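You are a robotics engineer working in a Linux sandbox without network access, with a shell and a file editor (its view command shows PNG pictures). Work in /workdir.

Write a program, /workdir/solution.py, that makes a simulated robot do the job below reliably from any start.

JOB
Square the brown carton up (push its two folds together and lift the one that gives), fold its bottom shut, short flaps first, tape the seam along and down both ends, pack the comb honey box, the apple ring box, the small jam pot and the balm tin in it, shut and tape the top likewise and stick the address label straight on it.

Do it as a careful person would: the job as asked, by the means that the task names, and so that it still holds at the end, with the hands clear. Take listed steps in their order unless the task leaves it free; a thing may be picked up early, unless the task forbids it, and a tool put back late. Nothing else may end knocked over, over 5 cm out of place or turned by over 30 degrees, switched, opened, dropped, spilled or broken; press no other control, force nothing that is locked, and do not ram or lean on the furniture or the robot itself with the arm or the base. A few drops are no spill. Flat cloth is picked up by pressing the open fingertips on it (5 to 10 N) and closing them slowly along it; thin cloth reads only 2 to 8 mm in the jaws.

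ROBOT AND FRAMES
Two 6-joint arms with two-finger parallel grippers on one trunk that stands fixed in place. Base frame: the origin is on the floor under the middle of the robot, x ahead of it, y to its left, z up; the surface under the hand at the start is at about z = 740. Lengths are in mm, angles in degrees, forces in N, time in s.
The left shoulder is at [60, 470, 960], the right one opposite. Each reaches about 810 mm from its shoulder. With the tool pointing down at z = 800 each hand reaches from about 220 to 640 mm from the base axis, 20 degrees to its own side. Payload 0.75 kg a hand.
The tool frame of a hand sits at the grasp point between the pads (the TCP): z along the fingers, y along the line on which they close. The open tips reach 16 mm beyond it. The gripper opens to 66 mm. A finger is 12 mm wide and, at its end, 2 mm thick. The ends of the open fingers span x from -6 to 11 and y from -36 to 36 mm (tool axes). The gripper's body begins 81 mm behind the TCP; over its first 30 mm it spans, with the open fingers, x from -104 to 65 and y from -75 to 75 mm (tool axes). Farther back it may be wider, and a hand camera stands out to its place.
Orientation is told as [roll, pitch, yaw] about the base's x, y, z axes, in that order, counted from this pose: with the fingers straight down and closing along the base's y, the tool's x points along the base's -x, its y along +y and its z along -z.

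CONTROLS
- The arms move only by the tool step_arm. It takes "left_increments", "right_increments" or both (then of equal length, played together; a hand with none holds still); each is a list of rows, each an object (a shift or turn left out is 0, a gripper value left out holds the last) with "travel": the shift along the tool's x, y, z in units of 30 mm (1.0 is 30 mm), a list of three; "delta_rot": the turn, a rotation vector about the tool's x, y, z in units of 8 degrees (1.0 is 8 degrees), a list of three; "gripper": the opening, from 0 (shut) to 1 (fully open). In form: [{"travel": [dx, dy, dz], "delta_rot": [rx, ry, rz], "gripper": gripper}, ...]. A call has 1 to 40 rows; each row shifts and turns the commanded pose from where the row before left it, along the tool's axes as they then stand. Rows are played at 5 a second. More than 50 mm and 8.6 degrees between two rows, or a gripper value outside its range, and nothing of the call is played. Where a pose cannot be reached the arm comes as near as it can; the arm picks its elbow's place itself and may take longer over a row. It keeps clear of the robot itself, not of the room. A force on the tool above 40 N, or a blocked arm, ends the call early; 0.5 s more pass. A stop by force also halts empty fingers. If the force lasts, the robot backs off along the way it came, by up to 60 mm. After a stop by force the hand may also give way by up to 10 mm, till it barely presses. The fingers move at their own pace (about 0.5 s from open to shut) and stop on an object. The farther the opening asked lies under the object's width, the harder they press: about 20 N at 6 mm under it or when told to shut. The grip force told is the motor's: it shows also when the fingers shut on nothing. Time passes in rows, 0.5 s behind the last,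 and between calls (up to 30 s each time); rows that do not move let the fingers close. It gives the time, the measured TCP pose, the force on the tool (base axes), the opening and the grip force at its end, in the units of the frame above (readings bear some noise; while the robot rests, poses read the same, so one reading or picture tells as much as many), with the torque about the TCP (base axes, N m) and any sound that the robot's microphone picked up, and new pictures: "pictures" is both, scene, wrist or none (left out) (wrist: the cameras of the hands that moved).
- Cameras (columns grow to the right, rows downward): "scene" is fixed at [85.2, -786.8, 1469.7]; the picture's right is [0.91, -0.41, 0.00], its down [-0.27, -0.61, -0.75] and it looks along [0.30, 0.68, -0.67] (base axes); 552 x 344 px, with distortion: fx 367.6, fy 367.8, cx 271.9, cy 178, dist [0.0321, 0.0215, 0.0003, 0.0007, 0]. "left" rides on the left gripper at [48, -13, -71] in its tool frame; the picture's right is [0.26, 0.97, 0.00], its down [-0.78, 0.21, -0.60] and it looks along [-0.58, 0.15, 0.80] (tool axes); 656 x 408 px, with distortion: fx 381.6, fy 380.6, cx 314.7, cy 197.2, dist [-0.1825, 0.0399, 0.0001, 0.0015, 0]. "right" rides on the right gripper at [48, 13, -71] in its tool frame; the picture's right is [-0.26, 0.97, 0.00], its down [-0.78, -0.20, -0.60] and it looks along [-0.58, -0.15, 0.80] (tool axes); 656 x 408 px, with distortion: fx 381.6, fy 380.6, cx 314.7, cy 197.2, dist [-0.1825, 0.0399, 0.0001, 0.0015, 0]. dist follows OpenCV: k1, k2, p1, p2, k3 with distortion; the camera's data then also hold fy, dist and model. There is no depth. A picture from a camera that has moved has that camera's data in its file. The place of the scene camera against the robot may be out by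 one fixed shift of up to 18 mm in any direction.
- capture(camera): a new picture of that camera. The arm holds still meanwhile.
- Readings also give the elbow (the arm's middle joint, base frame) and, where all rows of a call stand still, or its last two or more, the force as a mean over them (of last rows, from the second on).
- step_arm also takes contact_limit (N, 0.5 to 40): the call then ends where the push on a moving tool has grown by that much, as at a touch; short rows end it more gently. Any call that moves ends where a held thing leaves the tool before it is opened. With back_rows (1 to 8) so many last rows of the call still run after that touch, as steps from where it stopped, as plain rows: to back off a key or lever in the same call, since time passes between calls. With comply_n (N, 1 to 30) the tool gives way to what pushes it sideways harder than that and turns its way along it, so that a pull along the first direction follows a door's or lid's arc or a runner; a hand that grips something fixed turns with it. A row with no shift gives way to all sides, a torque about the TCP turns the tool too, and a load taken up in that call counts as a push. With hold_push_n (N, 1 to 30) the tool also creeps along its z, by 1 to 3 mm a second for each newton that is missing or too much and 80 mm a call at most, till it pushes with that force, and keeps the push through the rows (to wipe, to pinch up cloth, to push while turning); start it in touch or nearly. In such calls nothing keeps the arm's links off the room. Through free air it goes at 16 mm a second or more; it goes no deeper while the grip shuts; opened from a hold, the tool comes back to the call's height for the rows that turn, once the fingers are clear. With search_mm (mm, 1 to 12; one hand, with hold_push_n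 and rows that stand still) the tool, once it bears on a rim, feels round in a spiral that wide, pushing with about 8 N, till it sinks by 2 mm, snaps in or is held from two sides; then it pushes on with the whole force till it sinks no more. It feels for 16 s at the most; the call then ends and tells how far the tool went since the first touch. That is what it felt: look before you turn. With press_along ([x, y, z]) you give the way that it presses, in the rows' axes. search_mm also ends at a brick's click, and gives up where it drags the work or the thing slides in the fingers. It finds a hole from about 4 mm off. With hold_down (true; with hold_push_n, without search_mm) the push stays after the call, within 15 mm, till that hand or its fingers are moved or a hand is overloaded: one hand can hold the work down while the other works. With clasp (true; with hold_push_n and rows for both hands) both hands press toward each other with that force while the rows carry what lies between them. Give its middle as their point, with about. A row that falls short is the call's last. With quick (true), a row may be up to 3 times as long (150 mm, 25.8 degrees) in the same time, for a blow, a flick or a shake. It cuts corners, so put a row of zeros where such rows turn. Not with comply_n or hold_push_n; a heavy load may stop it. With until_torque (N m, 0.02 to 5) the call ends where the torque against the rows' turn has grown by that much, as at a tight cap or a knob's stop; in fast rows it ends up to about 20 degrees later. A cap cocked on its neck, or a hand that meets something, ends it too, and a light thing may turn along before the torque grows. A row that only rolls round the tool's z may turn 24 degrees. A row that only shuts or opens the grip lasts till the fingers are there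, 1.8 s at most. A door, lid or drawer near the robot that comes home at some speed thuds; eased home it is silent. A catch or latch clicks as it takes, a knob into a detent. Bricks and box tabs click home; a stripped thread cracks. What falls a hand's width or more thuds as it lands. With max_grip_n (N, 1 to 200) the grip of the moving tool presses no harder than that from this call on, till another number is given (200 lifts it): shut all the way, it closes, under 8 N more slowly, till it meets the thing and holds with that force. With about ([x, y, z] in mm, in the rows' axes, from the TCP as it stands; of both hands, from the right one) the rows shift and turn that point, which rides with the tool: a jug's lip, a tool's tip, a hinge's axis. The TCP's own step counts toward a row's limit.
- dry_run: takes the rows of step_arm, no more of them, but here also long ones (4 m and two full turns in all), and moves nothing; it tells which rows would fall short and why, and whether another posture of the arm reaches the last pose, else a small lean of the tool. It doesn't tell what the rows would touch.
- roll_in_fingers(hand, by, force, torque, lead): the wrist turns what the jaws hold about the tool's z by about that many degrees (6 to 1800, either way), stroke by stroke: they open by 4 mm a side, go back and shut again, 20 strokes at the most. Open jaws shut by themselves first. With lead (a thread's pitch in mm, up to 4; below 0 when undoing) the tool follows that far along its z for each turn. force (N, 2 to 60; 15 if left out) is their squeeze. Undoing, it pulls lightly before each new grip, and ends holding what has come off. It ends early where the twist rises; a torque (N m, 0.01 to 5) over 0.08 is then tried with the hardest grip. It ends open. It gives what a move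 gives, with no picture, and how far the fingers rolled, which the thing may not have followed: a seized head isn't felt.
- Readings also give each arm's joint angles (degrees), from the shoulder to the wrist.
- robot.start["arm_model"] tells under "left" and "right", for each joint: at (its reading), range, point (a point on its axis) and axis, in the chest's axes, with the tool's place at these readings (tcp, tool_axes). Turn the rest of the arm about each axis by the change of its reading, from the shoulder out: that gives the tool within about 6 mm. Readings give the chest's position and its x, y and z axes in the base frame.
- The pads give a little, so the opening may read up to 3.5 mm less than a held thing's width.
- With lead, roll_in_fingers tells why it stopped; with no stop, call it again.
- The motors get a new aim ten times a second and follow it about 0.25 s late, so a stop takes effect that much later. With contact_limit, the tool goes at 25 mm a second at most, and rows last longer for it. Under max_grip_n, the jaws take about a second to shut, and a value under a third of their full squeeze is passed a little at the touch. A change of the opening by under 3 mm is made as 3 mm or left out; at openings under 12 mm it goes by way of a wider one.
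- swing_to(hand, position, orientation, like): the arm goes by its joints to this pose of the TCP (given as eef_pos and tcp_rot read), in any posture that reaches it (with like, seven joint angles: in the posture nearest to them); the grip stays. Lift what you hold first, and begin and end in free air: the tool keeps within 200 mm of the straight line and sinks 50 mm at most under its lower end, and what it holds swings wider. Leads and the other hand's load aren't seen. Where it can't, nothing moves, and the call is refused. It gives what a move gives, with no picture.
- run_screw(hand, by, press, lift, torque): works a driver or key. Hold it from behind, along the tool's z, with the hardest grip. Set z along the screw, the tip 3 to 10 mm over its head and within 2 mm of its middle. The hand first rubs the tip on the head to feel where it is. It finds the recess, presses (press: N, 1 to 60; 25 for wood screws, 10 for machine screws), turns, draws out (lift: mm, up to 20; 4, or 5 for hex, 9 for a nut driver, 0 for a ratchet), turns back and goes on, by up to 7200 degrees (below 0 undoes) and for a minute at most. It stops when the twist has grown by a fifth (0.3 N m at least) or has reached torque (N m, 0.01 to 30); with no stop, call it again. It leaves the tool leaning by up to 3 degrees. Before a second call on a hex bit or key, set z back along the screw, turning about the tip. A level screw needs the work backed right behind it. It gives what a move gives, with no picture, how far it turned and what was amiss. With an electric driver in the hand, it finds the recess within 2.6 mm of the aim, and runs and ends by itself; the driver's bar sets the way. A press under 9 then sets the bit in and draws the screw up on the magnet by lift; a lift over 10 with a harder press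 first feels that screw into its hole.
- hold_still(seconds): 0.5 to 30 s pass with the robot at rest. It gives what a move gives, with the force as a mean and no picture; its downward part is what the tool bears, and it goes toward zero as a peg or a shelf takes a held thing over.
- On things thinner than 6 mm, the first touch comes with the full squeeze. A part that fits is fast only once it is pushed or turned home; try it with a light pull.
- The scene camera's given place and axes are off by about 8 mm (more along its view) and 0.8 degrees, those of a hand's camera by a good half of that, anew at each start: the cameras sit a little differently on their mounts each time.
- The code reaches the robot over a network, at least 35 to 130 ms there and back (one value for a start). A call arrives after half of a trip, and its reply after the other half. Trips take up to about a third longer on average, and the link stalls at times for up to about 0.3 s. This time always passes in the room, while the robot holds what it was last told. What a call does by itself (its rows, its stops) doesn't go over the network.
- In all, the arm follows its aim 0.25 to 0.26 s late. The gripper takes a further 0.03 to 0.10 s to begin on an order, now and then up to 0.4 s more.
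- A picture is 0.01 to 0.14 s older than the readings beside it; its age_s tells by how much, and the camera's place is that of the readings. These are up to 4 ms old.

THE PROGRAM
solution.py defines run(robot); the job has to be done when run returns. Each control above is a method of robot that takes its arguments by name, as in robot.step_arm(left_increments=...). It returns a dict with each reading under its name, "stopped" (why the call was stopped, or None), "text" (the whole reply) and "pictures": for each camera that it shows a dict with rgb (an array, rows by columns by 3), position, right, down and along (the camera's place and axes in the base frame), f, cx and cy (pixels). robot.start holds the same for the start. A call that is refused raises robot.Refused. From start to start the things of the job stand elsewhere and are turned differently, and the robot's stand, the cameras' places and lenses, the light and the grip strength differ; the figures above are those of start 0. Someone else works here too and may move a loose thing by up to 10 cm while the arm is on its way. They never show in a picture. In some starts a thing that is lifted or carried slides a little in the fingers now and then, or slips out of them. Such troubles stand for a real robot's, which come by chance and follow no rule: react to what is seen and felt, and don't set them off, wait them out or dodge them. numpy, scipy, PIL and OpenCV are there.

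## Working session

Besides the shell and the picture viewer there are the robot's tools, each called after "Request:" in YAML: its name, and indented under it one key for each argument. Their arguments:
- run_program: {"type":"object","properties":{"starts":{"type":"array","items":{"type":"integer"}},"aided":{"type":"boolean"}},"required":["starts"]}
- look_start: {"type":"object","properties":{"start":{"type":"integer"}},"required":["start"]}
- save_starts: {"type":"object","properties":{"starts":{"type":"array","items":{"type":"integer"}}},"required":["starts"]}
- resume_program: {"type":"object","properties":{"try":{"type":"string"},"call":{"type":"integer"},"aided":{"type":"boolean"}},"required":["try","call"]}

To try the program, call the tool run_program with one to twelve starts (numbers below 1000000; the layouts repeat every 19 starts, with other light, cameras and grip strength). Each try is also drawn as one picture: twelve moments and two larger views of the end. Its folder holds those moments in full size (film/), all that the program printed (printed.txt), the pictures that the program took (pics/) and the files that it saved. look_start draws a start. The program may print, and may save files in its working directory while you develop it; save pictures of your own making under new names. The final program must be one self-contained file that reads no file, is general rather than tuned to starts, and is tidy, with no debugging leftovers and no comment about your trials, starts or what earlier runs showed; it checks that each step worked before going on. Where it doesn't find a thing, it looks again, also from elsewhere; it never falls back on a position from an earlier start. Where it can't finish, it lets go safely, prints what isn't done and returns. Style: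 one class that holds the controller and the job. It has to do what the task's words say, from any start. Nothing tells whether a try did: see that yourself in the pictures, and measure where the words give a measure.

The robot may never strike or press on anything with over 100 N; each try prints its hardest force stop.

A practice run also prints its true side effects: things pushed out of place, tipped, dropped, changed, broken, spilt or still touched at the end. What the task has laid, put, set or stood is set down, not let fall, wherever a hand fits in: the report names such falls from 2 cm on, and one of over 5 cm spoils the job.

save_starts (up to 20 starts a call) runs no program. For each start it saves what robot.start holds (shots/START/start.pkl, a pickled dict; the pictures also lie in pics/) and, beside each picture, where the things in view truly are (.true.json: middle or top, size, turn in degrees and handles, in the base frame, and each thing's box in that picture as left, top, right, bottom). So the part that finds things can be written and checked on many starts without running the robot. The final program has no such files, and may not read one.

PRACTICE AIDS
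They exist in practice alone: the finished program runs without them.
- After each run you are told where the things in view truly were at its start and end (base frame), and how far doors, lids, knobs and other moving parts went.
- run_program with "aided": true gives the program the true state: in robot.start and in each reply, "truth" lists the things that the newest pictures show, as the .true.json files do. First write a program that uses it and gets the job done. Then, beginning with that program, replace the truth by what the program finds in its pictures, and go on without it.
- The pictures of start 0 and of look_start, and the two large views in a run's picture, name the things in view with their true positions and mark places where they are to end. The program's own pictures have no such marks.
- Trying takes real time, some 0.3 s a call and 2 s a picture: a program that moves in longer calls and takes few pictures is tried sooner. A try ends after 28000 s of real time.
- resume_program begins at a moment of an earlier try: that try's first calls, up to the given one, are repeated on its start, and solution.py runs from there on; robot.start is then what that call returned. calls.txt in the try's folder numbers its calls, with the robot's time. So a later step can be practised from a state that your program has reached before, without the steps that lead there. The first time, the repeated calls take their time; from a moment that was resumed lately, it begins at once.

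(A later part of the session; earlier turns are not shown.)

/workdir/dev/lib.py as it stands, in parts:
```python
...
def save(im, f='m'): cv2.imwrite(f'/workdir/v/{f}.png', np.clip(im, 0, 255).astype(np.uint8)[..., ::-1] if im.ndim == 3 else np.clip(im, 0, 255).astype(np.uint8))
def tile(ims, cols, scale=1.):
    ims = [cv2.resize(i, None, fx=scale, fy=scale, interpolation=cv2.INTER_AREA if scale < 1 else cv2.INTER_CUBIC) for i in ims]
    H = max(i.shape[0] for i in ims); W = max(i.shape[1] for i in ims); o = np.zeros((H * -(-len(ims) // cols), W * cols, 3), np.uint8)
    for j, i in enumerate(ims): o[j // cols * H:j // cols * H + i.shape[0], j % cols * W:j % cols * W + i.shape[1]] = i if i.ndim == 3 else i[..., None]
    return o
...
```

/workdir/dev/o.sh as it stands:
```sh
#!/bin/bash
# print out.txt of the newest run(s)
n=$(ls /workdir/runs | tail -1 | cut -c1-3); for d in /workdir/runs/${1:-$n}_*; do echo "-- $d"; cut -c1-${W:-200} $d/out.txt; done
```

Request:
run_program:
  starts: [50,55,41,40,54,45,39,52]
  aided: true

```text
start 50: the program ran to its end; ended at 197 s after 96 calls; force stops 2, the hardest at 40 N; side effects: none; picture: runs/065_start50/film.png
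truly, at the start (base frame, mm): brown carton middle [303.0, -156.0, 742.0], turned -94.0 degrees; comb honey box middle [311.0, 61.0, 755.0], turned -167.0 degrees; brown carton inside top [259.0, -153.0, 828.0], turned -94.0 degrees; apple ring box middle [408.0, 187.0, 758.0], turned 83.0 degrees; small jam pot middle [246.0, 231.0, 759.0], turned -7.0 degrees; balm tin middle [557.0, 188.0, 753.0], turned 94.0 degrees; address label middle [563.0, 55.0, 815.0], turned -92.0 degrees; brown carton left wall middle [306.0, -121.0, 749.0], turned to 2.0 degrees (shut 90.0, open 0.0); brown carton left top flap middle [396.0, -128.0, 749.0], turned to 0.0 degrees (shut 90.0, open 0.0); brown carton front top flap middle [397.0, -163.0, 742.0], turned to 0.0 degrees (shut 90.0, open 0.0); brown carton left bottom flap middle [216.0, -115.0, 749.0], turned to 0.0 degrees (shut 90.0, open 0.0); brown carton front bottom flap middle [210.0, -150.0, 742.0], turned to 0.0 degrees (shut 90.0, open 0.0); brown carton back wall middle [291.0, -326.0, 752.0], turned to 178.0 degrees (shut 90.0, open 0.0); brown carton back top flap middle [385.0, -333.0, 752.0], turned to 0.0 degrees (shut 90.0, open 0.0); brown carton back bottom flap middle [198.0, -319.0, 752.0], turned to 0.0 degrees (shut 90.0, open 0.0); label feeder middle [589.0, 54.0, 777.0], turned -92.0 degrees
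truly, at the end (base frame, mm): brown carton middle [307.0, -150.0, 742.0], turned -95.0 degrees; comb honey box middle [311.0, 61.0, 755.0], turned -167.0 degrees; brown carton inside top [262.0, -146.0, 828.0], turned -95.0 degrees; apple ring box middle [408.0, 187.0, 758.0], turned 83.0 degrees; small jam pot middle [246.0, 231.0, 759.0], turned -7.0 degrees; balm tin middle [557.0, 188.0, 753.0], turned 94.0 degrees; address label middle [563.0, 55.0, 815.0], turned -92.0 degrees; brown carton left wall middle [310.0, -115.0, 749.0], turned to 2.0 degrees (shut 90.0, open 0.0); brown carton right wall middle [289.0, -354.0, 745.0], turned to 2.0 degrees (shut 90.0, open 0.0); brown carton left top flap middle [399.0, -123.0, 749.0], turned to 0.1 degrees (shut 90.0, open 0.0); brown carton left bottom flap middle [220.0, -107.0, 749.0], turned to -0.6 degrees (shut 90.0, open 0.0); brown carton right top flap middle [379.0, -362.0, 745.0], turned to -0.0 degrees (shut 90.0, open 0.0); brown carton back wall middle [292.0, -319.0, 752.0], turned to 178.0 degrees (shut 90.0, open 0.0); brown carton right bottom flap middle [200.0, -346.0, 745.0], turned to 0.2 degrees (shut 90.0, open 0.0); brown carton front top flap middle [400.0, -158.0, 742.0], turned to 0.1 degrees (shut 90.0, open 0.0); red tape gun middle [375.0, -609.0, 769.0], turned 15.0 degrees
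truly, parts that move: brown carton left wall turns from 90 (shut) to 0 (open) degrees: 2 at the start, 2 to 8.6 on the way, 2 at the end; brown carton left top flap turns from 90 (shut) to 0 (open) degrees: 0 at the start, 0 to 0.1 on the way, 0.1 at the end; brown carton front top flap turns from 90 (shut) to 0 (open) degrees: 0 at the start, 0 to 0.4 on the way, 0.1 at the end; brown carton left bottom flap turns from 90 (shut) to 0 (open) degrees: 0 at the start, -0.6 to 0.5 on the way, -0.6 at the end; brown carton front bottom flap turns from 90 (shut) to 0 (open) degrees: 0 at the start, 0 to 0.9 on the way, 0.9 at the end; brown carton back wall turns from 90 (shut) to 0 (open) degrees: 178 at the start, 171.4 to 178 on the way, 178 at the end; brown carton back top flap turns from 90 (shut) to 0 (open) degrees: 0 at the start, 0 to 0.4 on the way, 0.4 at the end; brown carton back bottom flap turns from 90 (shut) to 0 (open) degrees: 0 at the start, 0 to 7.9 on the way, 0 at the end

start 55: the program ran to its end; ended at 206 s after 90 calls; force stops 2, the hardest at 40 N; side effects: none; picture: runs/065_start55/film.png
truly, at the start (base frame, mm): brown carton middle [317.0, -241.0, 742.0], turned -61.0 degrees; comb honey box middle [268.0, 29.0, 755.0], turned -77.0 degrees; brown carton inside top [277.0, -262.0, 828.0], turned -61.0 degrees; apple ring box middle [372.0, 75.0, 758.0], turned 63.0 degrees; small jam pot middle [285.0, 141.0, 759.0], turned -8.0 degrees; balm tin middle [500.0, 156.0, 753.0], turned -61.0 degrees; address label middle [514.0, 24.0, 815.0], turned -109.0 degrees; brown carton back wall middle [398.0, -390.0, 752.0], turned to 178.0 degrees (shut 90.0, open 0.0); brown carton back bottom flap middle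 [315.0, -435.0, 752.0], turned to 0.0 degrees (shut 90.0, open 0.0); brown carton right wall middle [415.0, -421.0, 745.0], turned to 2.0 degrees (shut 90.0, open 0.0); brown carton back top flap middle [480.0, -345.0, 752.0], turned to 0.0 degrees (shut 90.0, open 0.0); brown carton right bottom flap middle [336.0, -464.0, 745.0], turned to -0.0 degrees (shut 90.0, open 0.0); brown carton right top flap middle [494.0, -378.0, 745.0], turned to -0.0 degrees (shut 90.0, open 0.0); brown carton left wall middle [300.0, -210.0, 749.0], turned to 2.0 degrees (shut 90.0, open 0.0); brown carton front bottom flap middle [234.0, -286.0, 742.0], turned to 0.0 degrees (shut 90.0, open 0.0); brown carton front top flap middle [399.0, -196.0, 742.0], turned to 0.0 degrees (shut 90.0, open 0.0)
truly, at the end (base frame, mm): brown carton middle [335.0, -229.0, 742.0], turned -62.0 degrees; brown carton inside top [295.0, -250.0, 828.0], turned -62.0 degrees; red tape gun middle [454.0, -630.0, 769.0], turned 6.0 degrees; brown carton left wall middle [317.0, -196.0, 763.0], turned to 11.9 degrees (shut 90.0, open 0.0); brown carton right wall middle [429.0, -410.0, 759.0], turned to 11.9 degrees (shut 90.0, open 0.0); brown carton right top flap middle [508.0, -368.0, 759.0], turned to -0.0 degrees (shut 90.0, open 0.0); brown carton left top flap middle [397.0, -155.0, 763.0], turned to 0.3 degrees (shut 90.0, open 0.0); brown carton left bottom flap middle [238.0, -238.0, 763.0], turned to 0.7 degrees (shut 90.0, open 0.0); brown carton back wall middle [411.0, -377.0, 781.0], turned to 168.1 degrees (shut 90.0, open 0.0); brown carton back top flap middle [495.0, -334.0, 781.0], turned to 0.4 degrees (shut 90.0, open 0.0); brown carton right bottom flap middle [349.0, -452.0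, 759.0], turned to 0.0 degrees (shut 90.0, open 0.0); brown carton front top flap middle [418.0, -186.0, 742.0], turned to 0.4 degrees (shut 90.0, open 0.0); brown carton front bottom flap middle [251.0, -273.0, 742.0], turned to 0.0 degrees (shut 90.0, open 0.0); brown carton back bottom flap middle [328.0, -420.0, 781.0], turned to 0.2 degrees (shut 90.0, open 0.0); leaflet middle [704.0, -297.0, 873.0], turned -92.0 degrees; label feeder middle [539.0, 15.0, 777.0], turned -109.0 degrees
truly, parts that move: brown carton back wall turns from 90 (shut) to 0 (open) degrees: 178 at the start, 131.5 to 178 on the way, 168.1 at the end; brown carton back bottom flap turns from 90 (shut) to 0 (open) degrees: 0 at the start, 0 to 0.2 on the way, 0.2 at the end; brown carton right wall turns from 90 (shut) to 0 (open) degrees: 2 at the start, 2 to 48.5 on the way, 11.9 at the end; brown carton back top flap turns from 90 (shut) to 0 (open) degrees: 0 at the start, 0 to 0.4 on the way, 0.4 at the end; brown carton right bottom flap turns from 90 (shut) to 0 (open) degrees: -0 at the start, -0 to 0.2 on the way, 0 at the end; brown carton right top flap turns from 90 (shut) to 0 (open) degrees: -0 at the start, -0 to 0.1 on the way, -0 at the end; brown carton left wall turns from 90 (shut) to 0 (open) degrees: 2 at the start, 2 to 48.5 on the way, 11.9 at the end; brown carton front bottom flap turns from 90 (shut) to 0 (open) degrees: 0 at the start, -3.5 to 0.5 on the way, 0 at the end

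start 41: the program ran to its end; ended at 189 s after 87 calls; force stops 0; side effects: none; picture: runs/065_start41/film.png
truly, at the start (base frame, mm): brown carton middle [294.0, -265.0, 742.0], turned -94.0 degrees; comb honey box middle [256.0, -34.0, 755.0], turned -109.0 degrees; brown carton inside top [250.0, -262.0, 828.0], turned -94.0 degrees; apple ring box middle [384.0, 16.0, 758.0], turned -4.0 degrees; small jam pot middle [450.0, 108.0, 759.0], turned -10.0 degrees; balm tin middle [256.0, 122.0, 753.0], turned -121.0 degrees; address label middle [530.0, 12.0, 815.0], turned -90.0 degrees; brown carton left wall middle [297.0, -230.0, 749.0], turned to 2.0 degrees (shut 90.0, open 0.0); brown carton left bottom flap middle [207.0, -223.0, 749.0], turned to 0.0 degrees (shut 90.0, open 0.0); label feeder middle [556.0, 12.0, 777.0], turned -90.0 degrees; brown carton left top flap middle [386.0, -236.0, 749.0], turned to 0.0 degrees (shut 90.0, open 0.0); brown carton front top flap middle [388.0, -272.0, 742.0], turned to 0.0 degrees (shut 90.0, open 0.0); brown carton back wall middle [282.0, -434.0, 752.0], turned to 178.0 degrees (shut 90.0, open 0.0); brown carton back top flap middle [376.0, -441.0, 752.0], turned to 0.0 degrees (shut 90.0, open 0.0); brown carton front bottom flap middle [200.0, -258.0, 742.0], turned to 0.0 degrees (shut 90.0, open 0.0); brown carton back bottom flap middle [188.0, -428.0, 752.0], turned to 0.0 degrees (shut 90.0, open 0.0)
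truly, at the end (base frame, mm): brown carton middle [310.0, -269.0, 742.0], turned -87.0 degrees; comb honey box middle [256.0, -34.0, 755.0], turned -109.0 degrees; brown carton inside top [266.0, -272.0, 828.0], turned -87.0 degrees; apple ring box middle [384.0, 16.0, 758.0], turned -4.0 degrees; small jam pot middle [450.0, 108.0, 759.0], turned -10.0 degrees; balm tin middle [256.0, 122.0, 753.0], turned -121.0 degrees; address label middle [530.0, 12.0, 815.0], turned -90.0 degrees; red tape gun middle [402.0, -678.0, 769.0], turned 12.0 degrees; brown carton left wall middle [308.0, -232.0, 765.0], turned to 13.0 degrees (shut 90.0, open 0.0); brown carton right wall middle [322.0, -472.0, 761.0], turned to 13.0 degrees (shut 90.0, open 0.0); brown carton left bottom flap middle [219.0, -236.0, 765.0], turned to -1.1 degrees (shut 90.0, open 0.0); brown carton right bottom flap middle [232.0, -477.0, 761.0], turned to -0.0 degrees (shut 90.0, open 0.0); brown carton back wall middle [319.0, -434.0, 784.0], turned to 167.0 degrees (shut 90.0, open 0.0); brown carton left top flap middle [398.0, -227.0, 765.0], turned to -0.1 degrees (shut 90.0, open 0.0); brown carton front bottom flap middle [217.0, -274.0, 742.0], turned to 0.3 degrees (shut 90.0, open 0.0); brown carton back bottom flap middle [226.0, -440.0, 784.0], turned to 0.3 degrees (shut 90.0, open 0.0)
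truly, parts that move: brown carton left wall turns from 90 (shut) to 0 (open) degrees: 2 at the start, 2 to 54.8 on the way, 13 at the end; brown carton left bottom flap turns from 90 (shut) to 0 (open) degrees: 0 at the start, -2.8 to 2.8 on the way, -1.1 at the end; brown carton left top flap turns from 90 (shut) to 0 (open) degrees: 0 at the start, -0.1 to 0 on the way, -0.1 at the end; brown carton front top flap turns from 90 (shut) to 0 (open) degrees: 0 at the start, 0 to 0.4 on the way, 0.4 at the end; brown carton back wall turns from 90 (shut) to 0 (open) degrees: 178 at the start, 125.2 to 178 on the way, 167 at the end; brown carton back top flap turns from 90 (shut) to 0 (open) degrees: 0 at the start, -0.3 to 0.1 on the way, -0.3 at the end; brown carton front bottom flap turns from 90 (shut) to 0 (open) degrees: 0 at the start, 0 to 3.5 on the way, 0.3 at the end; brown carton back bottom flap turns from 90 (shut) to 0 (open) degrees: 0 at the start, -0.2 to 8.6 on the way, 0.3 at the end

start 40: the program ran to its end; ended at 169 s after 69 calls; force stops 1, the hardest at 40 N; side effects: none; picture: runs/065_start40/film.png
truly, at the start (base frame, mm): brown carton middle [347.0, -190.0, 742.0], turned -105.0 degrees; comb honey box middle [372.0, 44.0, 755.0], turned -25.0 degrees; brown carton inside top [304.0, -179.0, 828.0], turned -105.0 degrees; apple ring box middle [443.0, 258.0, 758.0], turned 139.0 degrees; small jam pot middle [284.0, 171.0, 759.0], turned -126.0 degrees; balm tin middle [526.0, -35.0, 753.0], turned -96.0 degrees; address label middle [503.0, 100.0, 815.0], turned -90.0 degrees; brown carton left bottom flap middle [269.0, -134.0, 749.0], turned to 0.0 degrees (shut 90.0, open 0.0); brown carton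 left wall middle [356.0, -157.0, 749.0], turned to 2.0 degrees (shut 90.0, open 0.0); brown carton front bottom flap middle [256.0, -167.0, 742.0], turned to 0.0 degrees (shut 90.0, open 0.0); label feeder middle [529.0, 100.0, 777.0], turned -90.0 degrees; brown carton left top flap middle [443.0, -179.0, 749.0], turned to 0.0 degrees (shut 90.0, open 0.0); brown carton front top flap middle [438.0, -214.0, 742.0], turned to 0.0 degrees (shut 90.0, open 0.0); brown carton back wall middle [304.0, -355.0, 752.0], turned to 178.0 degrees (shut 90.0, open 0.0); brown carton back bottom flap middle [214.0, -331.0, 752.0], turned to 0.0 degrees (shut 90.0, open 0.0); brown carton back top flap middle [395.0, -379.0, 752.0], turned to 0.0 degrees (shut 90.0, open 0.0)
truly, at the end (base frame, mm): brown carton middle [354.0, -190.0, 742.0], turned -98.0 degrees; comb honey box middle [372.0, 44.0, 755.0], turned -25.0 degrees; apple ring box middle [443.0, 258.0, 758.0], turned 139.0 degrees; small jam pot middle [284.0, 171.0, 759.0], turned -126.0 degrees; balm tin middle [526.0, -35.0, 753.0], turned -96.0 degrees; address label middle [503.0, 100.0, 815.0], turned -90.0 degrees; red tape gun middle [371.0, -613.0, 769.0], turned 14.0 degrees; brown carton left wall middle [360.0, -153.0, 764.0], turned to 12.3 degrees (shut 90.0, open 0.0); brown carton right wall middle [325.0, -391.0, 760.0], turned to 12.3 degrees (shut 90.0, open 0.0); brown carton left bottom flap middle [271.0, -140.0, 764.0], turned to -0.8 degrees (shut 90.0, open 0.0); brown carton right bottom flap middle [236.0, -378.0, 760.0], turned to -0.0 degrees (shut 90.0, open 0.0); brown carton back wall middle [330.0, -354.0, 782.0], turned to 167.7 degrees (shut 90.0, open 0.0); brown carton right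 top flap middle [414.0, -404.0, 760.0], turned to 0.2 degrees (shut 90.0, open 0.0); brown carton left top flap middle [449.0, -166.0, 764.0], turned to 0.0 degrees (shut 90.0, open 0.0); brown carton front bottom flap middle [261.0, -176.0, 743.0], turned to 1.1 degrees (shut 90.0, open 0.0); brown carton back bottom flap middle [237.0, -341.0, 781.0], turned to 0.4 degrees (shut 90.0, open 0.0)
truly, parts that move: brown carton left bottom flap turns from 90 (shut) to 0 (open) degrees: 0 at the start, -0.8 to 0 on the way, -0.8 at the end; brown carton left wall turns from 90 (shut) to 0 (open) degrees: 2 at the start, 2 to 54.4 on the way, 12.3 at the end; brown carton front bottom flap turns from 90 (shut) to 0 (open) degrees: 0 at the start, 0 to 1.1 on the way, 1.1 at the end; brown carton left top flap turns from 90 (shut) to 0 (open) degrees: 0 at the start, 0 to 0 on the way, 0 at the end; brown carton front top flap turns from 90 (shut) to 0 (open) degrees: 0 at the start, 0 to 0.3 on the way, 0.3 at the end; brown carton back wall turns from 90 (shut) to 0 (open) degrees: 178 at the start, 125.6 to 178 on the way, 167.7 at the end; brown carton back bottom flap turns from 90 (shut) to 0 (open) degrees: 0 at the start, 0 to 2 on the way, 0.4 at the end; brown carton back top flap turns from 90 (shut) to 0 (open) degrees: 0 at the start, 0 to 0.1 on the way, 0.1 at the end

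start 54: the program ran to its end; ended at 226 s after 110 calls; force stops 0; side effects: none; picture: runs/065_start54/film.png
truly, at the start (base frame, mm): comb honey box middle [233.0, 55.0, 755.0], turned -85.0 degrees; brown carton inside top [272.0, -190.0, 828.0], turned -65.0 degrees; apple ring box middle [361.0, 55.0, 758.0], turned -58.0 degrees; small jam pot middle [253.0, 255.0, 759.0], turned -74.0 degrees; address label middle [525.0, 159.0, 815.0], turned -89.0 degrees; brown carton back wall middle [385.0, -324.0, 752.0], turned to 178.0 degrees (shut 90.0, open 0.0); label feeder middle [551.0, 160.0, 777.0], turned -89.0 degrees; brown carton left wall middle [298.0, -139.0, 749.0], turned to 2.0 degrees (shut 90.0, open 0.0); brown carton back bottom flap middle [300.0, -364.0, 752.0], turned to 0.0 degrees (shut 90.0, open 0.0); brown carton back top flap middle [470.0, -284.0, 752.0], turned to 0.0 degrees (shut 90.0, open 0.0); brown carton front bottom flap middle [228.0, -211.0, 742.0], turned to 0.0 degrees (shut 90.0, open 0.0); brown carton left bottom flap middle [216.0, -177.0, 749.0], turned to 0.0 degrees (shut 90.0, open 0.0); brown carton front top flap middle [398.0, -131.0, 742.0], turned to 0.0 degrees (shut 90.0, open 0.0); brown carton left top flap middle [379.0, -101.0, 749.0], turned to 0.0 degrees (shut 90.0, open 0.0); leaflet middle [658.0, -254.0, 873.0], turned -92.0 degrees
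truly, at the end (base frame, mm): brown carton middle [316.0, -191.0, 742.0], turned -65.0 degrees; comb honey box middle [233.0, 55.0, 755.0], turned -85.0 degrees; brown carton inside top [276.0, -209.0, 828.0], turned -65.0 degrees; apple ring box middle [361.0, 55.0, 758.0], turned -58.0 degrees; small jam pot middle [253.0, 255.0, 759.0], turned -74.0 degrees; balm tin middle [235.0, 157.0, 753.0], turned 151.0 degrees; address label middle [525.0, 159.0, 815.0], turned -89.0 degrees; brown carton right wall middle [402.0, -377.0, 745.0], turned to 2.0 degrees (shut 90.0, open 0.0); brown carton left wall middle [302.0, -159.0, 749.0], turned to 2.0 degrees (shut 90.0, open 0.0); brown carton right top flap middle [483.0, -340.0, 745.0], turned to -0.0 degrees (shut 90.0, open 0.0); brown carton right bottom flap middle [320.0, -414.0, 745.0], turned to -0.0 degrees (shut 90.0, open 0.0); brown carton back wall middle [387.0, -345.0, 752.0], turned to 178.0 degrees (shut 90.0, open 0.0); brown carton left top flap middle [384.0, -121.0, 749.0], turned to 0.0 degrees (shut 90.0, open 0.0); brown carton left bottom flap middle [220.0, -196.0, 749.0], turned to 0.0 degrees (shut 90.0, open 0.0); brown carton back top flap middle [472.0, -306.0, 752.0], turned to -0.4 degrees (shut 90.0, open 0.0); brown carton back bottom flap middle [302.0, -384.0, 752.0], turned to 0.0 degrees (shut 90.0, open 0.0)
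truly, parts that move: brown carton back wall turns from 90 (shut) to 0 (open) degrees: 178 at the start, 178 to 178 on the way, 178 at the end; brown carton left wall turns from 90 (shut) to 0 (open) degrees: 2 at the start, 2 to 2 on the way, 2 at the end; brown carton back bottom flap turns from 90 (shut) to 0 (open) degrees: 0 at the start, 0 to 0 on the way, 0 at the end; brown carton back top flap turns from 90 (shut) to 0 (open) degrees: 0 at the start, -0.4 to 0 on the way, -0.4 at the end; brown carton front bottom flap turns from 90 (shut) to 0 (open) degrees: 0 at the start, 0 to 0 on the way, 0 at the end; brown carton left bottom flap turns from 90 (shut) to 0 (open) degrees: 0 at the start, 0 to 0 on the way, 0 at the end; brown carton front top flap turns from 90 (shut) to 0 (open) degrees: 0 at the start, 0 to 0 on the way, 0 at the end; brown carton left top flap turns from 90 (shut) to 0 (open) degrees: 0 at the start, 0 to 0 on the way, 0 at the end

start 45: the program ran to its end; ended at 154 s after 56 calls; force stops 0; side effects: none; picture: runs/065_start45/film.png
truly, at the start (base frame, mm): brown carton middle [470.0, -139.0, 742.0], turned -98.0 degrees; comb honey box middle [339.0, 100.0, 755.0], turned -120.0 degrees; brown carton inside top [425.0, -133.0, 828.0], turned -98.0 degrees; apple ring box middle [471.0, 123.0, 758.0], turned 76.0 degrees; small jam pot middle [416.0, 277.0, 759.0], turned 4.0 degrees; balm tin middle [597.0, 286.0, 753.0], turned -86.0 degrees; address label middle [659.0, 148.0, 815.0], turned -121.0 degrees; brown carton left bottom flap middle [385.0, -92.0, 749.0], turned to 0.0 degrees (shut 90.0, open 0.0); brown carton front bottom flap middle [377.0, -127.0, 742.0], turned to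 0.0 degrees (shut 90.0, open 0.0); brown carton left wall middle [474.0, -104.0, 749.0], turned to 2.0 degrees (shut 90.0, open 0.0); brown carton back bottom flap middle [354.0, -295.0, 752.0], turned to 0.0 degrees (shut 90.0, open 0.0); brown carton back wall middle [447.0, -308.0, 752.0], turned to 178.0 degrees (shut 90.0, open 0.0); brown carton left top flap middle [563.0, -116.0, 749.0], turned to 0.0 degrees (shut 90.0, open 0.0); brown carton front top flap middle [563.0, -152.0, 742.0], turned to 0.0 degrees (shut 90.0, open 0.0); brown carton back top flap middle [540.0, -320.0, 752.0], turned to 0.0 degrees (shut 90.0, open 0.0)
truly, at the end (base frame, mm): brown carton middle [473.0, -134.0, 742.0], turned -96.0 degrees; comb honey box middle [339.0, 100.0, 755.0], turned -120.0 degrees; apple ring box middle [471.0, 123.0, 758.0], turned 76.0 degrees; small jam pot middle [416.0, 277.0, 759.0], turned 4.0 degrees; balm tin middle [597.0, 286.0, 753.0], turned -86.0 degrees; address label middle [659.0, 148.0, 815.0], turned -121.0 degrees; brown carton left wall middle [477.0, -97.0, 763.0], turned to 11.9 degrees (shut 90.0, open 0.0); brown carton right wall middle [453.0, -337.0, 759.0], turned to 11.9 degrees (shut 90.0, open 0.0); brown carton left bottom flap middle [388.0, -88.0, 763.0], turned to 0.0 degrees (shut 90.0, open 0.0); red tape gun middle [482.0, -608.0, 769.0], turned 16.0 degrees; brown carton right bottom flap middle [364.0, -328.0, 759.0], turned to -0.0 degrees (shut 90.0, open 0.0); brown carton back wall middle [457.0, -300.0, 781.0], turned to 168.1 degrees (shut 90.0, open 0.0); brown carton left top flap middle [567.0, -106.0, 763.0], turned to 0.0 degrees (shut 90.0, open 0.0); brown carton front bottom flap middle [380.0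, -125.0, 742.0], turned to -0.0 degrees (shut 90.0, open 0.0); brown carton back bottom flap middle [363.0, -290.0, 781.0], turned to 0.0 degrees (shut 90.0, open 0.0); brown carton back top flap middle [550.0, -309.0, 781.0], turned to 0.0 degrees (shut 90.0, open 0.0)
truly, parts that move: brown carton left bottom flap turns from 90 (shut) to 0 (open) degrees: 0 at the start, 0 to 0 on the way, 0 at the end; brown carton front bottom flap turns from 90 (shut) to 0 (open) degrees: 0 at the start, 0 to 0 on the way, -0 at the end; brown carton left wall turns from 90 (shut) to 0 (open) degrees: 2 at the start, 2 to 53.7 on the way, 11.9 at the end; brown carton back bottom flap turns from 90 (shut) to 0 (open) degrees: 0 at the start, 0 to 0 on the way, 0 at the end; brown carton back wall turns from 90 (shut) to 0 (open) degrees: 178 at the start, 126.3 to 178 on the way, 168.1 at the end; brown carton left top flap turns from 90 (shut) to 0 (open) degrees: 0 at the start, 0 to 0 on the way, 0 at the end; brown carton front top flap turns from 90 (shut) to 0 (open) degrees: 0 at the start, 0 to 0 on the way, 0 at the end; brown carton back top flap turns from 90 (shut) to 0 (open) degrees: 0 at the start, 0 to 0 on the way, 0 at the end

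start 39: the program ran to its end; ended at 149 s after 57 calls; force stops 0; side effects: none; picture: runs/065_start39/film.png
truly, at the start (base frame, mm): brown carton middle [384.0, -203.0, 742.0], turned -56.0 degrees; comb honey box middle [293.0, 64.0, 755.0], turned -79.0 degrees; brown carton inside top [347.0, -228.0, 828.0], turned -56.0 degrees; apple ring box middle [407.0, 52.0, 758.0], turned -104.0 degrees; small jam pot middle [423.0, 242.0, 759.0], turned 70.0 degrees; balm tin middle [315.0, 192.0, 753.0], turned 165.0 degrees; address label middle [541.0, 137.0, 815.0], turned -61.0 degrees; brown carton left bottom flap middle [289.0, -225.0, 749.0], turned to 0.0 degrees (shut 90.0, open 0.0); brown carton left wall middle [364.0, -174.0, 749.0], turned to 2.0 degrees (shut 90.0, open 0.0); brown carton front bottom flap middle [306.0, -256.0, 742.0], turned to 0.0 degrees (shut 90.0, open 0.0); brown carton left top flap middle [438.0, -124.0, 749.0], turned to 0.0 degrees (shut 90.0, open 0.0); brown carton front top flap middle [461.0, -151.0, 742.0], turned to 0.0 degrees (shut 90.0, open 0.0); brown carton back bottom flap middle [401.0, -397.0, 752.0], turned to 0.0 degrees (shut 90.0, open 0.0); brown carton back wall middle [479.0, -344.0, 752.0], turned to 178.0 degrees (shut 90.0, open 0.0); label feeder middle [564.0, 150.0, 777.0], turned -61.0 degrees; brown carton back top flap middle [557.0, -291.0, 752.0], turned to 0.0 degrees (shut 90.0, open 0.0)
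truly, at the end (base frame, mm): brown carton middle [384.0, -200.0, 742.0], turned -56.0 degrees; comb honey box middle [293.0, 64.0, 755.0], turned -79.0 degrees; apple ring box middle [407.0, 52.0, 758.0], turned -104.0 degrees; small jam pot middle [423.0, 242.0, 759.0], turned 70.0 degrees; balm tin middle [315.0, 192.0, 753.0], turned 165.0 degrees; address label middle [541.0, 137.0, 815.0], turned -61.0 degrees; brown carton left wall middle [363.0, -169.0, 764.0], turned to 12.4 degrees (shut 90.0, open 0.0); brown carton right wall middle [498.0, -369.0, 760.0], turned to 12.4 degrees (shut 90.0, open 0.0); brown carton left bottom flap middle [289.0, -220.0, 764.0], turned to 0.0 degrees (shut 90.0, open 0.0); red tape gun middle [447.0, -615.0, 769.0], turned 14.0 degrees; brown carton right bottom flap middle [423.0, -419.0, 760.0], turned to -0.0 degrees (shut 90.0, open 0.0); brown carton left top flap middle [438.0, -119.0, 764.0], turned to 0.0 degrees (shut 90.0, open 0.0); brown carton back wall middle [477.0, -338.0, 782.0], turned to 167.6 degrees (shut 90.0, open 0.0); brown carton front bottom flap middle [306.0, -253.0, 742.0], turned to 0.0 degrees (shut 90.0, open 0.0); brown carton back bottom flap middle [399.0, -390.0, 782.0], turned to 0.0 degrees (shut 90.0, open 0.0); brown carton back top flap middle [555.0, -285.0, 782.0], turned to 0.0 degrees (shut 90.0, open 0.0)
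truly, parts that move: brown carton left bottom flap turns from 90 (shut) to 0 (open) degrees: 0 at the start, 0 to 0 on the way, 0 at the end; brown carton left wall turns from 90 (shut) to 0 (open) degrees: 2 at the start, 2 to 54.2 on the way, 12.4 at the end; brown carton front bottom flap turns from 90 (shut) to 0 (open) degrees: 0 at the start, 0 to 0 on the way, 0 at the end; brown carton left top flap turns from 90 (shut) to 0 (open) degrees: 0 at the start, 0 to 0 on the way, 0 at the end; brown carton front top flap turns from 90 (shut) to 0 (open) degrees: 0 at the start, 0 to 0 on the way, 0 at the end; brown carton back bottom flap turns from 90 (shut) to 0 (open) degrees: 0 at the start, 0 to 0 on the way, 0 at the end; brown carton back wall turns from 90 (shut) to 0 (open) degrees: 178 at the start, 125.8 to 178 on the way, 167.6 at the end; brown carton back top flap turns from 90 (shut) to 0 (open) degrees: 0 at the start, 0 to 0 on the way, 0 at the end

start 52: the program ran to its end; ended at 163 s after 54 calls; force stops 0; side effects: none; picture: runs/065_start52/film.png
truly, at the start (base frame, mm): comb honey box middle [276.0, 1.0, 755.0], turned -122.0 degrees; brown carton inside top [281.0, -242.0, 828.0], turned -62.0 degrees; apple ring box middle [246.0, 182.0, 758.0], turned 151.0 degrees; small jam pot middle [367.0, 118.0, 759.0], turned -156.0 degrees; balm tin middle [451.0, 234.0, 753.0], turned 2.0 degrees; address label middle [490.0, 75.0, 815.0], turned -86.0 degrees; brown carton back top flap middle [482.0, -328.0, 752.0], turned to 0.0 degrees (shut 90.0, open 0.0); brown carton back wall middle [399.0, -372.0, 752.0], turned to 178.0 degrees (shut 90.0, open 0.0); brown carton right wall middle [416.0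, -403.0, 745.0], turned to 2.0 degrees (shut 90.0, open 0.0); label feeder middle [516.0, 76.0, 777.0], turned -86.0 degrees; brown carton back bottom flap middle [316.0, -415.0, 752.0], turned to 0.0 degrees (shut 90.0, open 0.0); brown carton front top flap middle [404.0, -178.0, 742.0], turned to 0.0 degrees (shut 90.0, open 0.0); leaflet middle [727.0, -230.0, 873.0], turned -94.0 degrees; red tape gun middle [354.0, -590.0, 769.0], turned 14.0 degrees; brown carton left top flap middle [384.0, -149.0, 749.0], turned to 0.0 degrees (shut 90.0, open 0.0); brown carton left wall middle [304.0, -190.0, 749.0], turned to 2.0 degrees (shut 90.0, open 0.0)
truly, at the end (base frame, mm): brown carton middle [335.0, -214.0, 742.0], turned -63.0 degrees; comb honey box middle [275.0, 4.0, 755.0], turned -124.0 degrees; brown carton inside top [296.0, -234.0, 828.0], turned -63.0 degrees; apple ring box middle [246.0, 182.0, 758.0], turned 151.0 degrees; address label middle [490.0, 75.0, 815.0], turned -86.0 degrees; brown carton left wall middle [318.0, -181.0, 760.0], turned to 9.6 degrees (shut 90.0, open 0.0); brown carton right wall middle [430.0, -395.0, 756.0], turned to 9.6 degrees (shut 90.0, open 0.0); red tape gun middle [384.0, -661.0, 769.0], turned 6.0 degrees; brown carton right bottom flap middle [350.0, -436.0, 756.0], turned to -0.0 degrees (shut 90.0, open 0.0); brown carton left bottom flap middle [239.0, -223.0, 759.0], turned to 0.6 degrees (shut 90.0, open 0.0); brown carton left top flap middle [398.0, -140.0, 760.0], turned to 0.0 degrees (shut 90.0, open 0.0); brown carton back wall middle [413.0, -362.0, 774.0], turned to 170.4 degrees (shut 90.0, open 0.0); brown carton right top flap middle [509.0, -353.0, 756.0], turned to -0.0 degrees (shut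 90.0, open 0.0); brown carton back bottom flap middle [329.0, -406.0, 774.0], turned to -0.0 degrees (shut 90.0, open 0.0); brown carton front bottom flap middle [252.0, -257.0, 742.0], turned to 0.0 degrees (shut 90.0, open 0.0); brown carton front top flap middle [419.0, -170.0, 742.0], turned to 0.7 degrees (shut 90.0, open 0.0)
truly, parts that move: brown carton back top flap turns from 90 (shut) to 0 (open) degrees: 0 at the start, 0 to 0 on the way, 0 at the end; brown carton back wall turns from 90 (shut) to 0 (open) degrees: 178 at the start, 135.6 to 178 on the way, 170.4 at the end; brown carton right wall turns from 90 (shut) to 0 (open) degrees: 2 at the start, 2 to 9.6 on the way, 9.6 at the end; brown carton back bottom flap turns from 90 (shut) to 0 (open) degrees: 0 at the start, 0 to 0 on the way, -0 at the end; brown carton front top flap turns from 90 (shut) to 0 (open) degrees: 0 at the start, 0 to 0.7 on the way, 0.7 at the end; brown carton left top flap turns from 90 (shut) to 0 (open) degrees: 0 at the start, 0 to 0 on the way, 0 at the end; brown carton left wall turns from 90 (shut) to 0 (open) degrees: 2 at the start, 2 to 44.5 on the way, 9.6 at the end; brown carton front bottom flap turns from 90 (shut) to 0 (open) degrees: 0 at the start, -3.3 to 0.1 on the way, 0 at the end
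```

```bash
cd /workdir/dev; W=330 ./o.sh | grep -v "^flat\|^==\|find "
```

```text
-- /workdir/runs/065_start39
-15 0 0 0
A 2:W2h0(0,-3)F18 5:W2h0(0,-4)F16 8:W2h0(-0,-4)F13 12:W2h0(0,-3)F16 18:W2h0(1,-3)F14 25:W18h0(0,-3)F16 32:W31h0(-0,-3)F13 40:W38h0(1,-3)F13 48:W46h0(1,-3)F12 56:W54h0(1,-3)F10
stays 12.4
-- /workdir/runs/065_start40
-30 20 0 0
#39 115s R[280 -495 756] e[0 0 0] F[-5 2 3] g30 STOP stopped in row 4 (right hand): the force on the tool passed its limit at 40 N (the readings are from after the
A 2:W2h0(0,-3)F17 5:W4h0(-1,-2)F15 8:W7h0(0,-2)F14 12:W8h0(-0,-1)F12 18:W2h0(-17,42)F0 25:W2h0(-23,61)F0
B 2:W2h0(-0,-4)F14 5:W4h0(-0,-1)F13 8:W6h0(-0,-1)F13 12:W11h0(0,-2)F11 18:W16h0(0,-1)F11 25:W24h0(1,-1)F9 32:W30h0(-0,-1)F11 40:W39h0(0,-1)F9 48:W46h0(1,-1)F9 56:W54h0(0,-1)F7
stays 12.3
-- /workdir/runs/065_start41
-30 20 0 0
A 2:W2h0(1,-3)F19 5:W5h0(1,-3)F17 8:W8h0(1,-2)F18 12:W8h0(1,-3)F19 18:W2h0(-20,40)F4 25:W2h0(-27,58)F4
B 2:W2h0(1,-3)F19 5:W5h0(1,-3)F16 8:W8h0(1,-2)F20 12:W8h0(1,-3)F18 18:W2h0(-18,40)F4 25:W2h0(-25,58)F4
C 2:W2h0(1,-2)F24 5:W5h0(1,-2)F21 8:W8h0(1,-2)F21 12:W8h0(2,-2)F22 18:W6h0(2,-3)F26 25:W2h0(-27,58)F4
D 2:W2h0(1,-2)F23 5:W5h0(2,-2)F21 8:W8h0(2,-3)F20 12:W12h0(2,-2)F20 18:W18h0(2,-2)F20 25:W24h0(2,-2)F17 32:W31h0(1,-2)F16 40:W39h0(2,-2)F14 48:W47h0(2,-2)F13 56:W55h0(2,-2)F12
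stays 13.0
-- /workdir/runs/065_start45
-30 -35 0 0
A 2:W2h0(-1,-3)F7 5:W2h0(-0,-1)F6 8:W2h0(-0,-1)F7 12:W2h0(0,-2)F8 18:W3h0(-0,-2)F10 25:W13h0(-1,-2)F9 32:W30h0(0,-1)F6 40:W38h0(0,-2)F4 48:W46h0(1,-2)F4 56:W54h0(0,-2)F4
stays 11.9
-- /workdir/runs/065_start50
0 0 0 0
A 2:W2h0(2,-4)F17 5:W4h0(1,-2)F14 8:W7h0(2,-2)F15 12:W9h0(2,-1)F15 18:W2h0(-18,42)F2 25:W2h0(-24,60)F0
B 2:W2h0(2,-5)F17 5:W4h0(1,-2)F15 8:W7h0(1,-2)F15 12:W8h0(1,-2)F17 18:W2h0(-16,40)F2 25:W2h0(-23,59)F1
#80 174s L[322 -22 756] e[0 0 0] F[-3 6 -1] g30 R[291 -453 794] e[0 0 0] F[-5 2 -2] g30 STOP stopped in row 5 (right hand): the force on the tool passed its limit at 40 N (the readings are from after the
C 2:W2h0(0,-7)F31 5:W2h0(0,-7)F26 8:W2h0(1,-7)F25 12:W4h0(1,-8)F25 18:W2h0(-3,29)F-2
#95 196s L[327 -20 757] e[0 0 0] F[-2 3 0] g30 R[292 -453 793] e[1 0 0] F[-3 2 0] g30 STOP stopped in row 5 (right hand): the force on the tool passed its limit at 40 N (the readings are from after the
D 2:W2h0(0,-8)F24 5:W2h0(0,-7)F21 8:W2h0(-0,-8)F21 12:W4h0(0,-7)F23 18:W2h0(-3,30)F-2
-- /workdir/runs/065_start52
  open_carton room 0 [15, 0, 0, 0, 0]
15 0 0 0
A 2:W2h0(-1,-2)F15 5:W2h0(-1,-2)F14 8:W6h0(-0,-2)F13 12:W7h0(-1,-2)F14 18:W13h0(-1,-2)F14 25:W24h0(-1,-2)F13 32:W25h0(-1,-2)F16 40:W25h0(-1,-2)F22 48:W27h0(-1,-1)F26 56:W44h0(-1,-2)F20
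stays 9.6
-- /workdir/runs/065_start54
  #27 drag carton [0 -30 0] True
#30 carton [351 -268] y-66 sq2 255/315 256/315
  open_carton room -3 [0, 0, 0, 0, 0]
0 0 0 0
#50 159s L[254 -55 774] e[0 0 0] F[0 -1 0] g30 R[446 -477 770] e[0 0 0] F[1 0 -2] g30 STOP ched as far as the arm can: row 2 (row 2: the arm would meet the robot's body; short by 3.0 mm and 0.0 degrees
#60 172s L[255 -56 771] e[0 0 0] F[0 0 1] g30 R[448 -477 757] e[0 0 0] F[-1 -1 1] g30 STOP ched as far as the arm can: row 1 (row 1: the arm would meet the robot's body; short by 6.0 mm and 1.0 degrees
#63 175s L[255 -59 771] e[0 -1 0] F[1 -6 0] g30 R[448 -474 756] e[0 0 0] F[0 0 0] g30 STOP ched as far as the arm can: row 1 (row 1: the arm would meet the robot's body; short by 5.0 mm and 0.0 degrees
A 2:W2h0(9,-7)F-0
#68 182s L[255 -59 773] e[0 0 0] F[1 0 0] g30 R[450 -481 765] e[0 0 1] F[-6 1 0] g30 STOP ched as far as the arm can: row 4 (row 4: the arm would meet the robot's body; short by 3.0 mm and 0.0 degrees
#71 184s L[255 -61 773] e[0 -1 0] F[1 -3 0] g30 R[451 -482 760] e[0 0 0] F[-1 1 0] g30 STOP ched as far as the arm can: row 1 (row 1: the arm would meet the robot's body; short by 9.0 mm and 1.0 degrees
#74 187s L[255 -61 770] e[0 0 0] F[0 0 0] g30 R[450 -481 759] e[0 0 0] F[-3 1 0] g30 STOP ched as far as the arm can: row 1 (row 1: the arm would meet the robot's body; short by 4.0 mm and 0.0 degrees
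#77 189s L[256 -62 771] e[0 0 0] F[0 0 -1] g30 R[450 -477 757] e[0 0 0] F[2 -1 0] g30 STOP ched as far as the arm can: row 1 (row 1: the arm would meet the robot's body; short by 5.0 mm and 0.0 degrees
B 2:W2h0(12,-4)F2
#84 198s L[255 -58 771] e[0 -1 1] F[1 -3 0] g30 R[447 -478 764] e[1 0 0] F[1 1 -1] g30 STOP ched as far as the arm can: row 1 (row 1: the arm would meet the robot's body; short by 3.0 mm and 0.0 degrees
#88 202s L[254 -56 769] e[-1 0 0] F[1 -2 0] g30 R[447 -478 763] e[0 0 1] F[-6 2 0] g30 STOP ched as far as the arm can: row 1 (row 1: the arm would meet the robot's body; short by 10.0 mm and 0.0 degree
#91 205s L[256 -59 771] e[0 0 1] F[0 -1 0] g30 R[449 -479 762] e[0 0 0] F[-1 0 0] g30 STOP ched as far as the arm can: row 1 (row 1: the arm would meet the robot's body; short by 6.0 mm and 0.0 degrees
#94 208s L[256 -61 770] e[0 0 0] F[0 -1 0] g30 R[445 -469 759] e[0 0 0] F[-2 0 -1] g30 STOP ched as far as the arm can: row 3 (row 3: the arm would meet the robot's body; short by 3.0 mm and 0.0 degrees
C 2:W2h0(3,-4)F-1
#100 216s L[257 -57 773] e[-1 0 0] F[0 -1 0] g30 R[447 -480 763] e[0 0 0] F[-1 0 0] g30 STOP ched as far as the arm can: row 1 (row 1: the arm would meet the robot's body; short by 5.0 mm and 1.0 degrees
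#103 219s L[258 -58 773] e[0 0 0] F[-1 2 -1] g30 R[448 -481 759] e[1 0 1] F[-8 2 1] g30 STOP ched as far as the arm can: row 1 (row 1: the arm would meet the robot's body; short by 5.0 mm and 0.0 degrees
#106 221s L[258 -61 771] e[0 -2 0] F[1 -2 -2] g30 R[449 -481 759] e[0 0 0] F[-6 1 0] g30 STOP ched as far as the arm can: row 1 (row 1: the arm would meet the robot's body; short by 5.0 mm and 0.0 degrees
#109 224s L[258 -61 772] e[0 0 1] F[0 0 0] g30 R[444 -469 756] e[0 0 0] F[2 0 0] g30 STOP ched as far as the arm can: row 3 (row 3: the arm would meet the robot's body; short by 3.0 mm and 0.0 degrees
D 2:W2h0(1,-5)F1
-- /workdir/runs/065_start55
  open_carton room 3 [30, 0, 30, 0, 0]
30 0 30 0
#46 131s L[281 -113 756] e[0 0 0] F[-2 6 0] g15 R[473 -469 908] e[0 0 0] F[-2 -1 0] g15 STOP stopped in row 6 (right hand): the force on the tool passed its limit at 40 N (the readings are from after the
A 2:W2h0(0,-3)F17 5:W3h4(1,-3)F15 8:W4h8(0,-3)F15 12:W4h14(0,-3)F16 18:W11h12(0,-3)F15 25:W22h4(1,-3)F14 32:W20h19(1,-3)F18 40:W16h39(1,-3)F25 48:W13h59(1,-2)F33 56:W4h0(-29,137)F0
#69 168s L[283 -113 756] e[0 0 0] F[-2 6 -1] g15 R[476 -472 904] e[0 0 0] F[0 -1 -1] g15 STOP stopped in row 7 (right hand): the force on the tool passed its limit at 40 N (the readings are from after the
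B 2:W3h0(-1,-10)F19 5:W5h1(-1,-9)F15 8:W8h0(-1,-10)F14 12:W12h0(-1,-10)F15 18:W18h1(0,-9)F15 25:W25h1(1,-10)F16 32:W23h16(1,-10)F20 40:W20h34(3,-9)F27 48:W18h52(3,-8)F31 56:W11h75(2,-9)F1
C 2:W6h0(-0,-10)F20 5:W8h0(-0,-10)F18 8:W11h0(0,-10)F16 12:W15h0(1,-10)F15 18:W21h0(2,-10)F14 25:W28h0(2,-10)F13 32:W31h5(2,-9)F14 40:W32h16(3,-10)F20 48:W35h23(3,-10)F22 56:W48h13(4,-9)F17
stays 11.9
```

```bash
cd /workdir/dev; rm -f ../v/m.png; ls ../runs/065_start50/*.png | tail -12; python3 -c "
from lib import *
ims=[cv2.imread(f)[...,::-1] for f in sorted(glob.glob('/workdir/runs/065_start50/c*_scene.png'))[-1:]+sorted(glob.glob('/workdir/runs/065_start55/c*_scene.png'))[-1:]+sorted(glob.glob('/workdir/runs/065_start50/c*_right.png'))[-1:]+sorted(glob.glob('/workdir/runs/065_start55/c*_left.png'))[-1:]]
save(tile(ims,2,1.1))"
```

```text
../runs/065_start50/c016_right.png
../runs/065_start50/c025_right.png
../runs/065_start50/c028_left.png
../runs/065_start50/c028_right.png
../runs/065_start50/c028_scene.png
../runs/065_start50/c044_left.png
../runs/065_start50/c044_right.png
../runs/065_start50/c044_scene.png
../runs/065_start50/c047_left.png
../runs/065_start50/c047_right.png
../runs/065_start50/c047_scene.png
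../runs/065_start50/film.png
```

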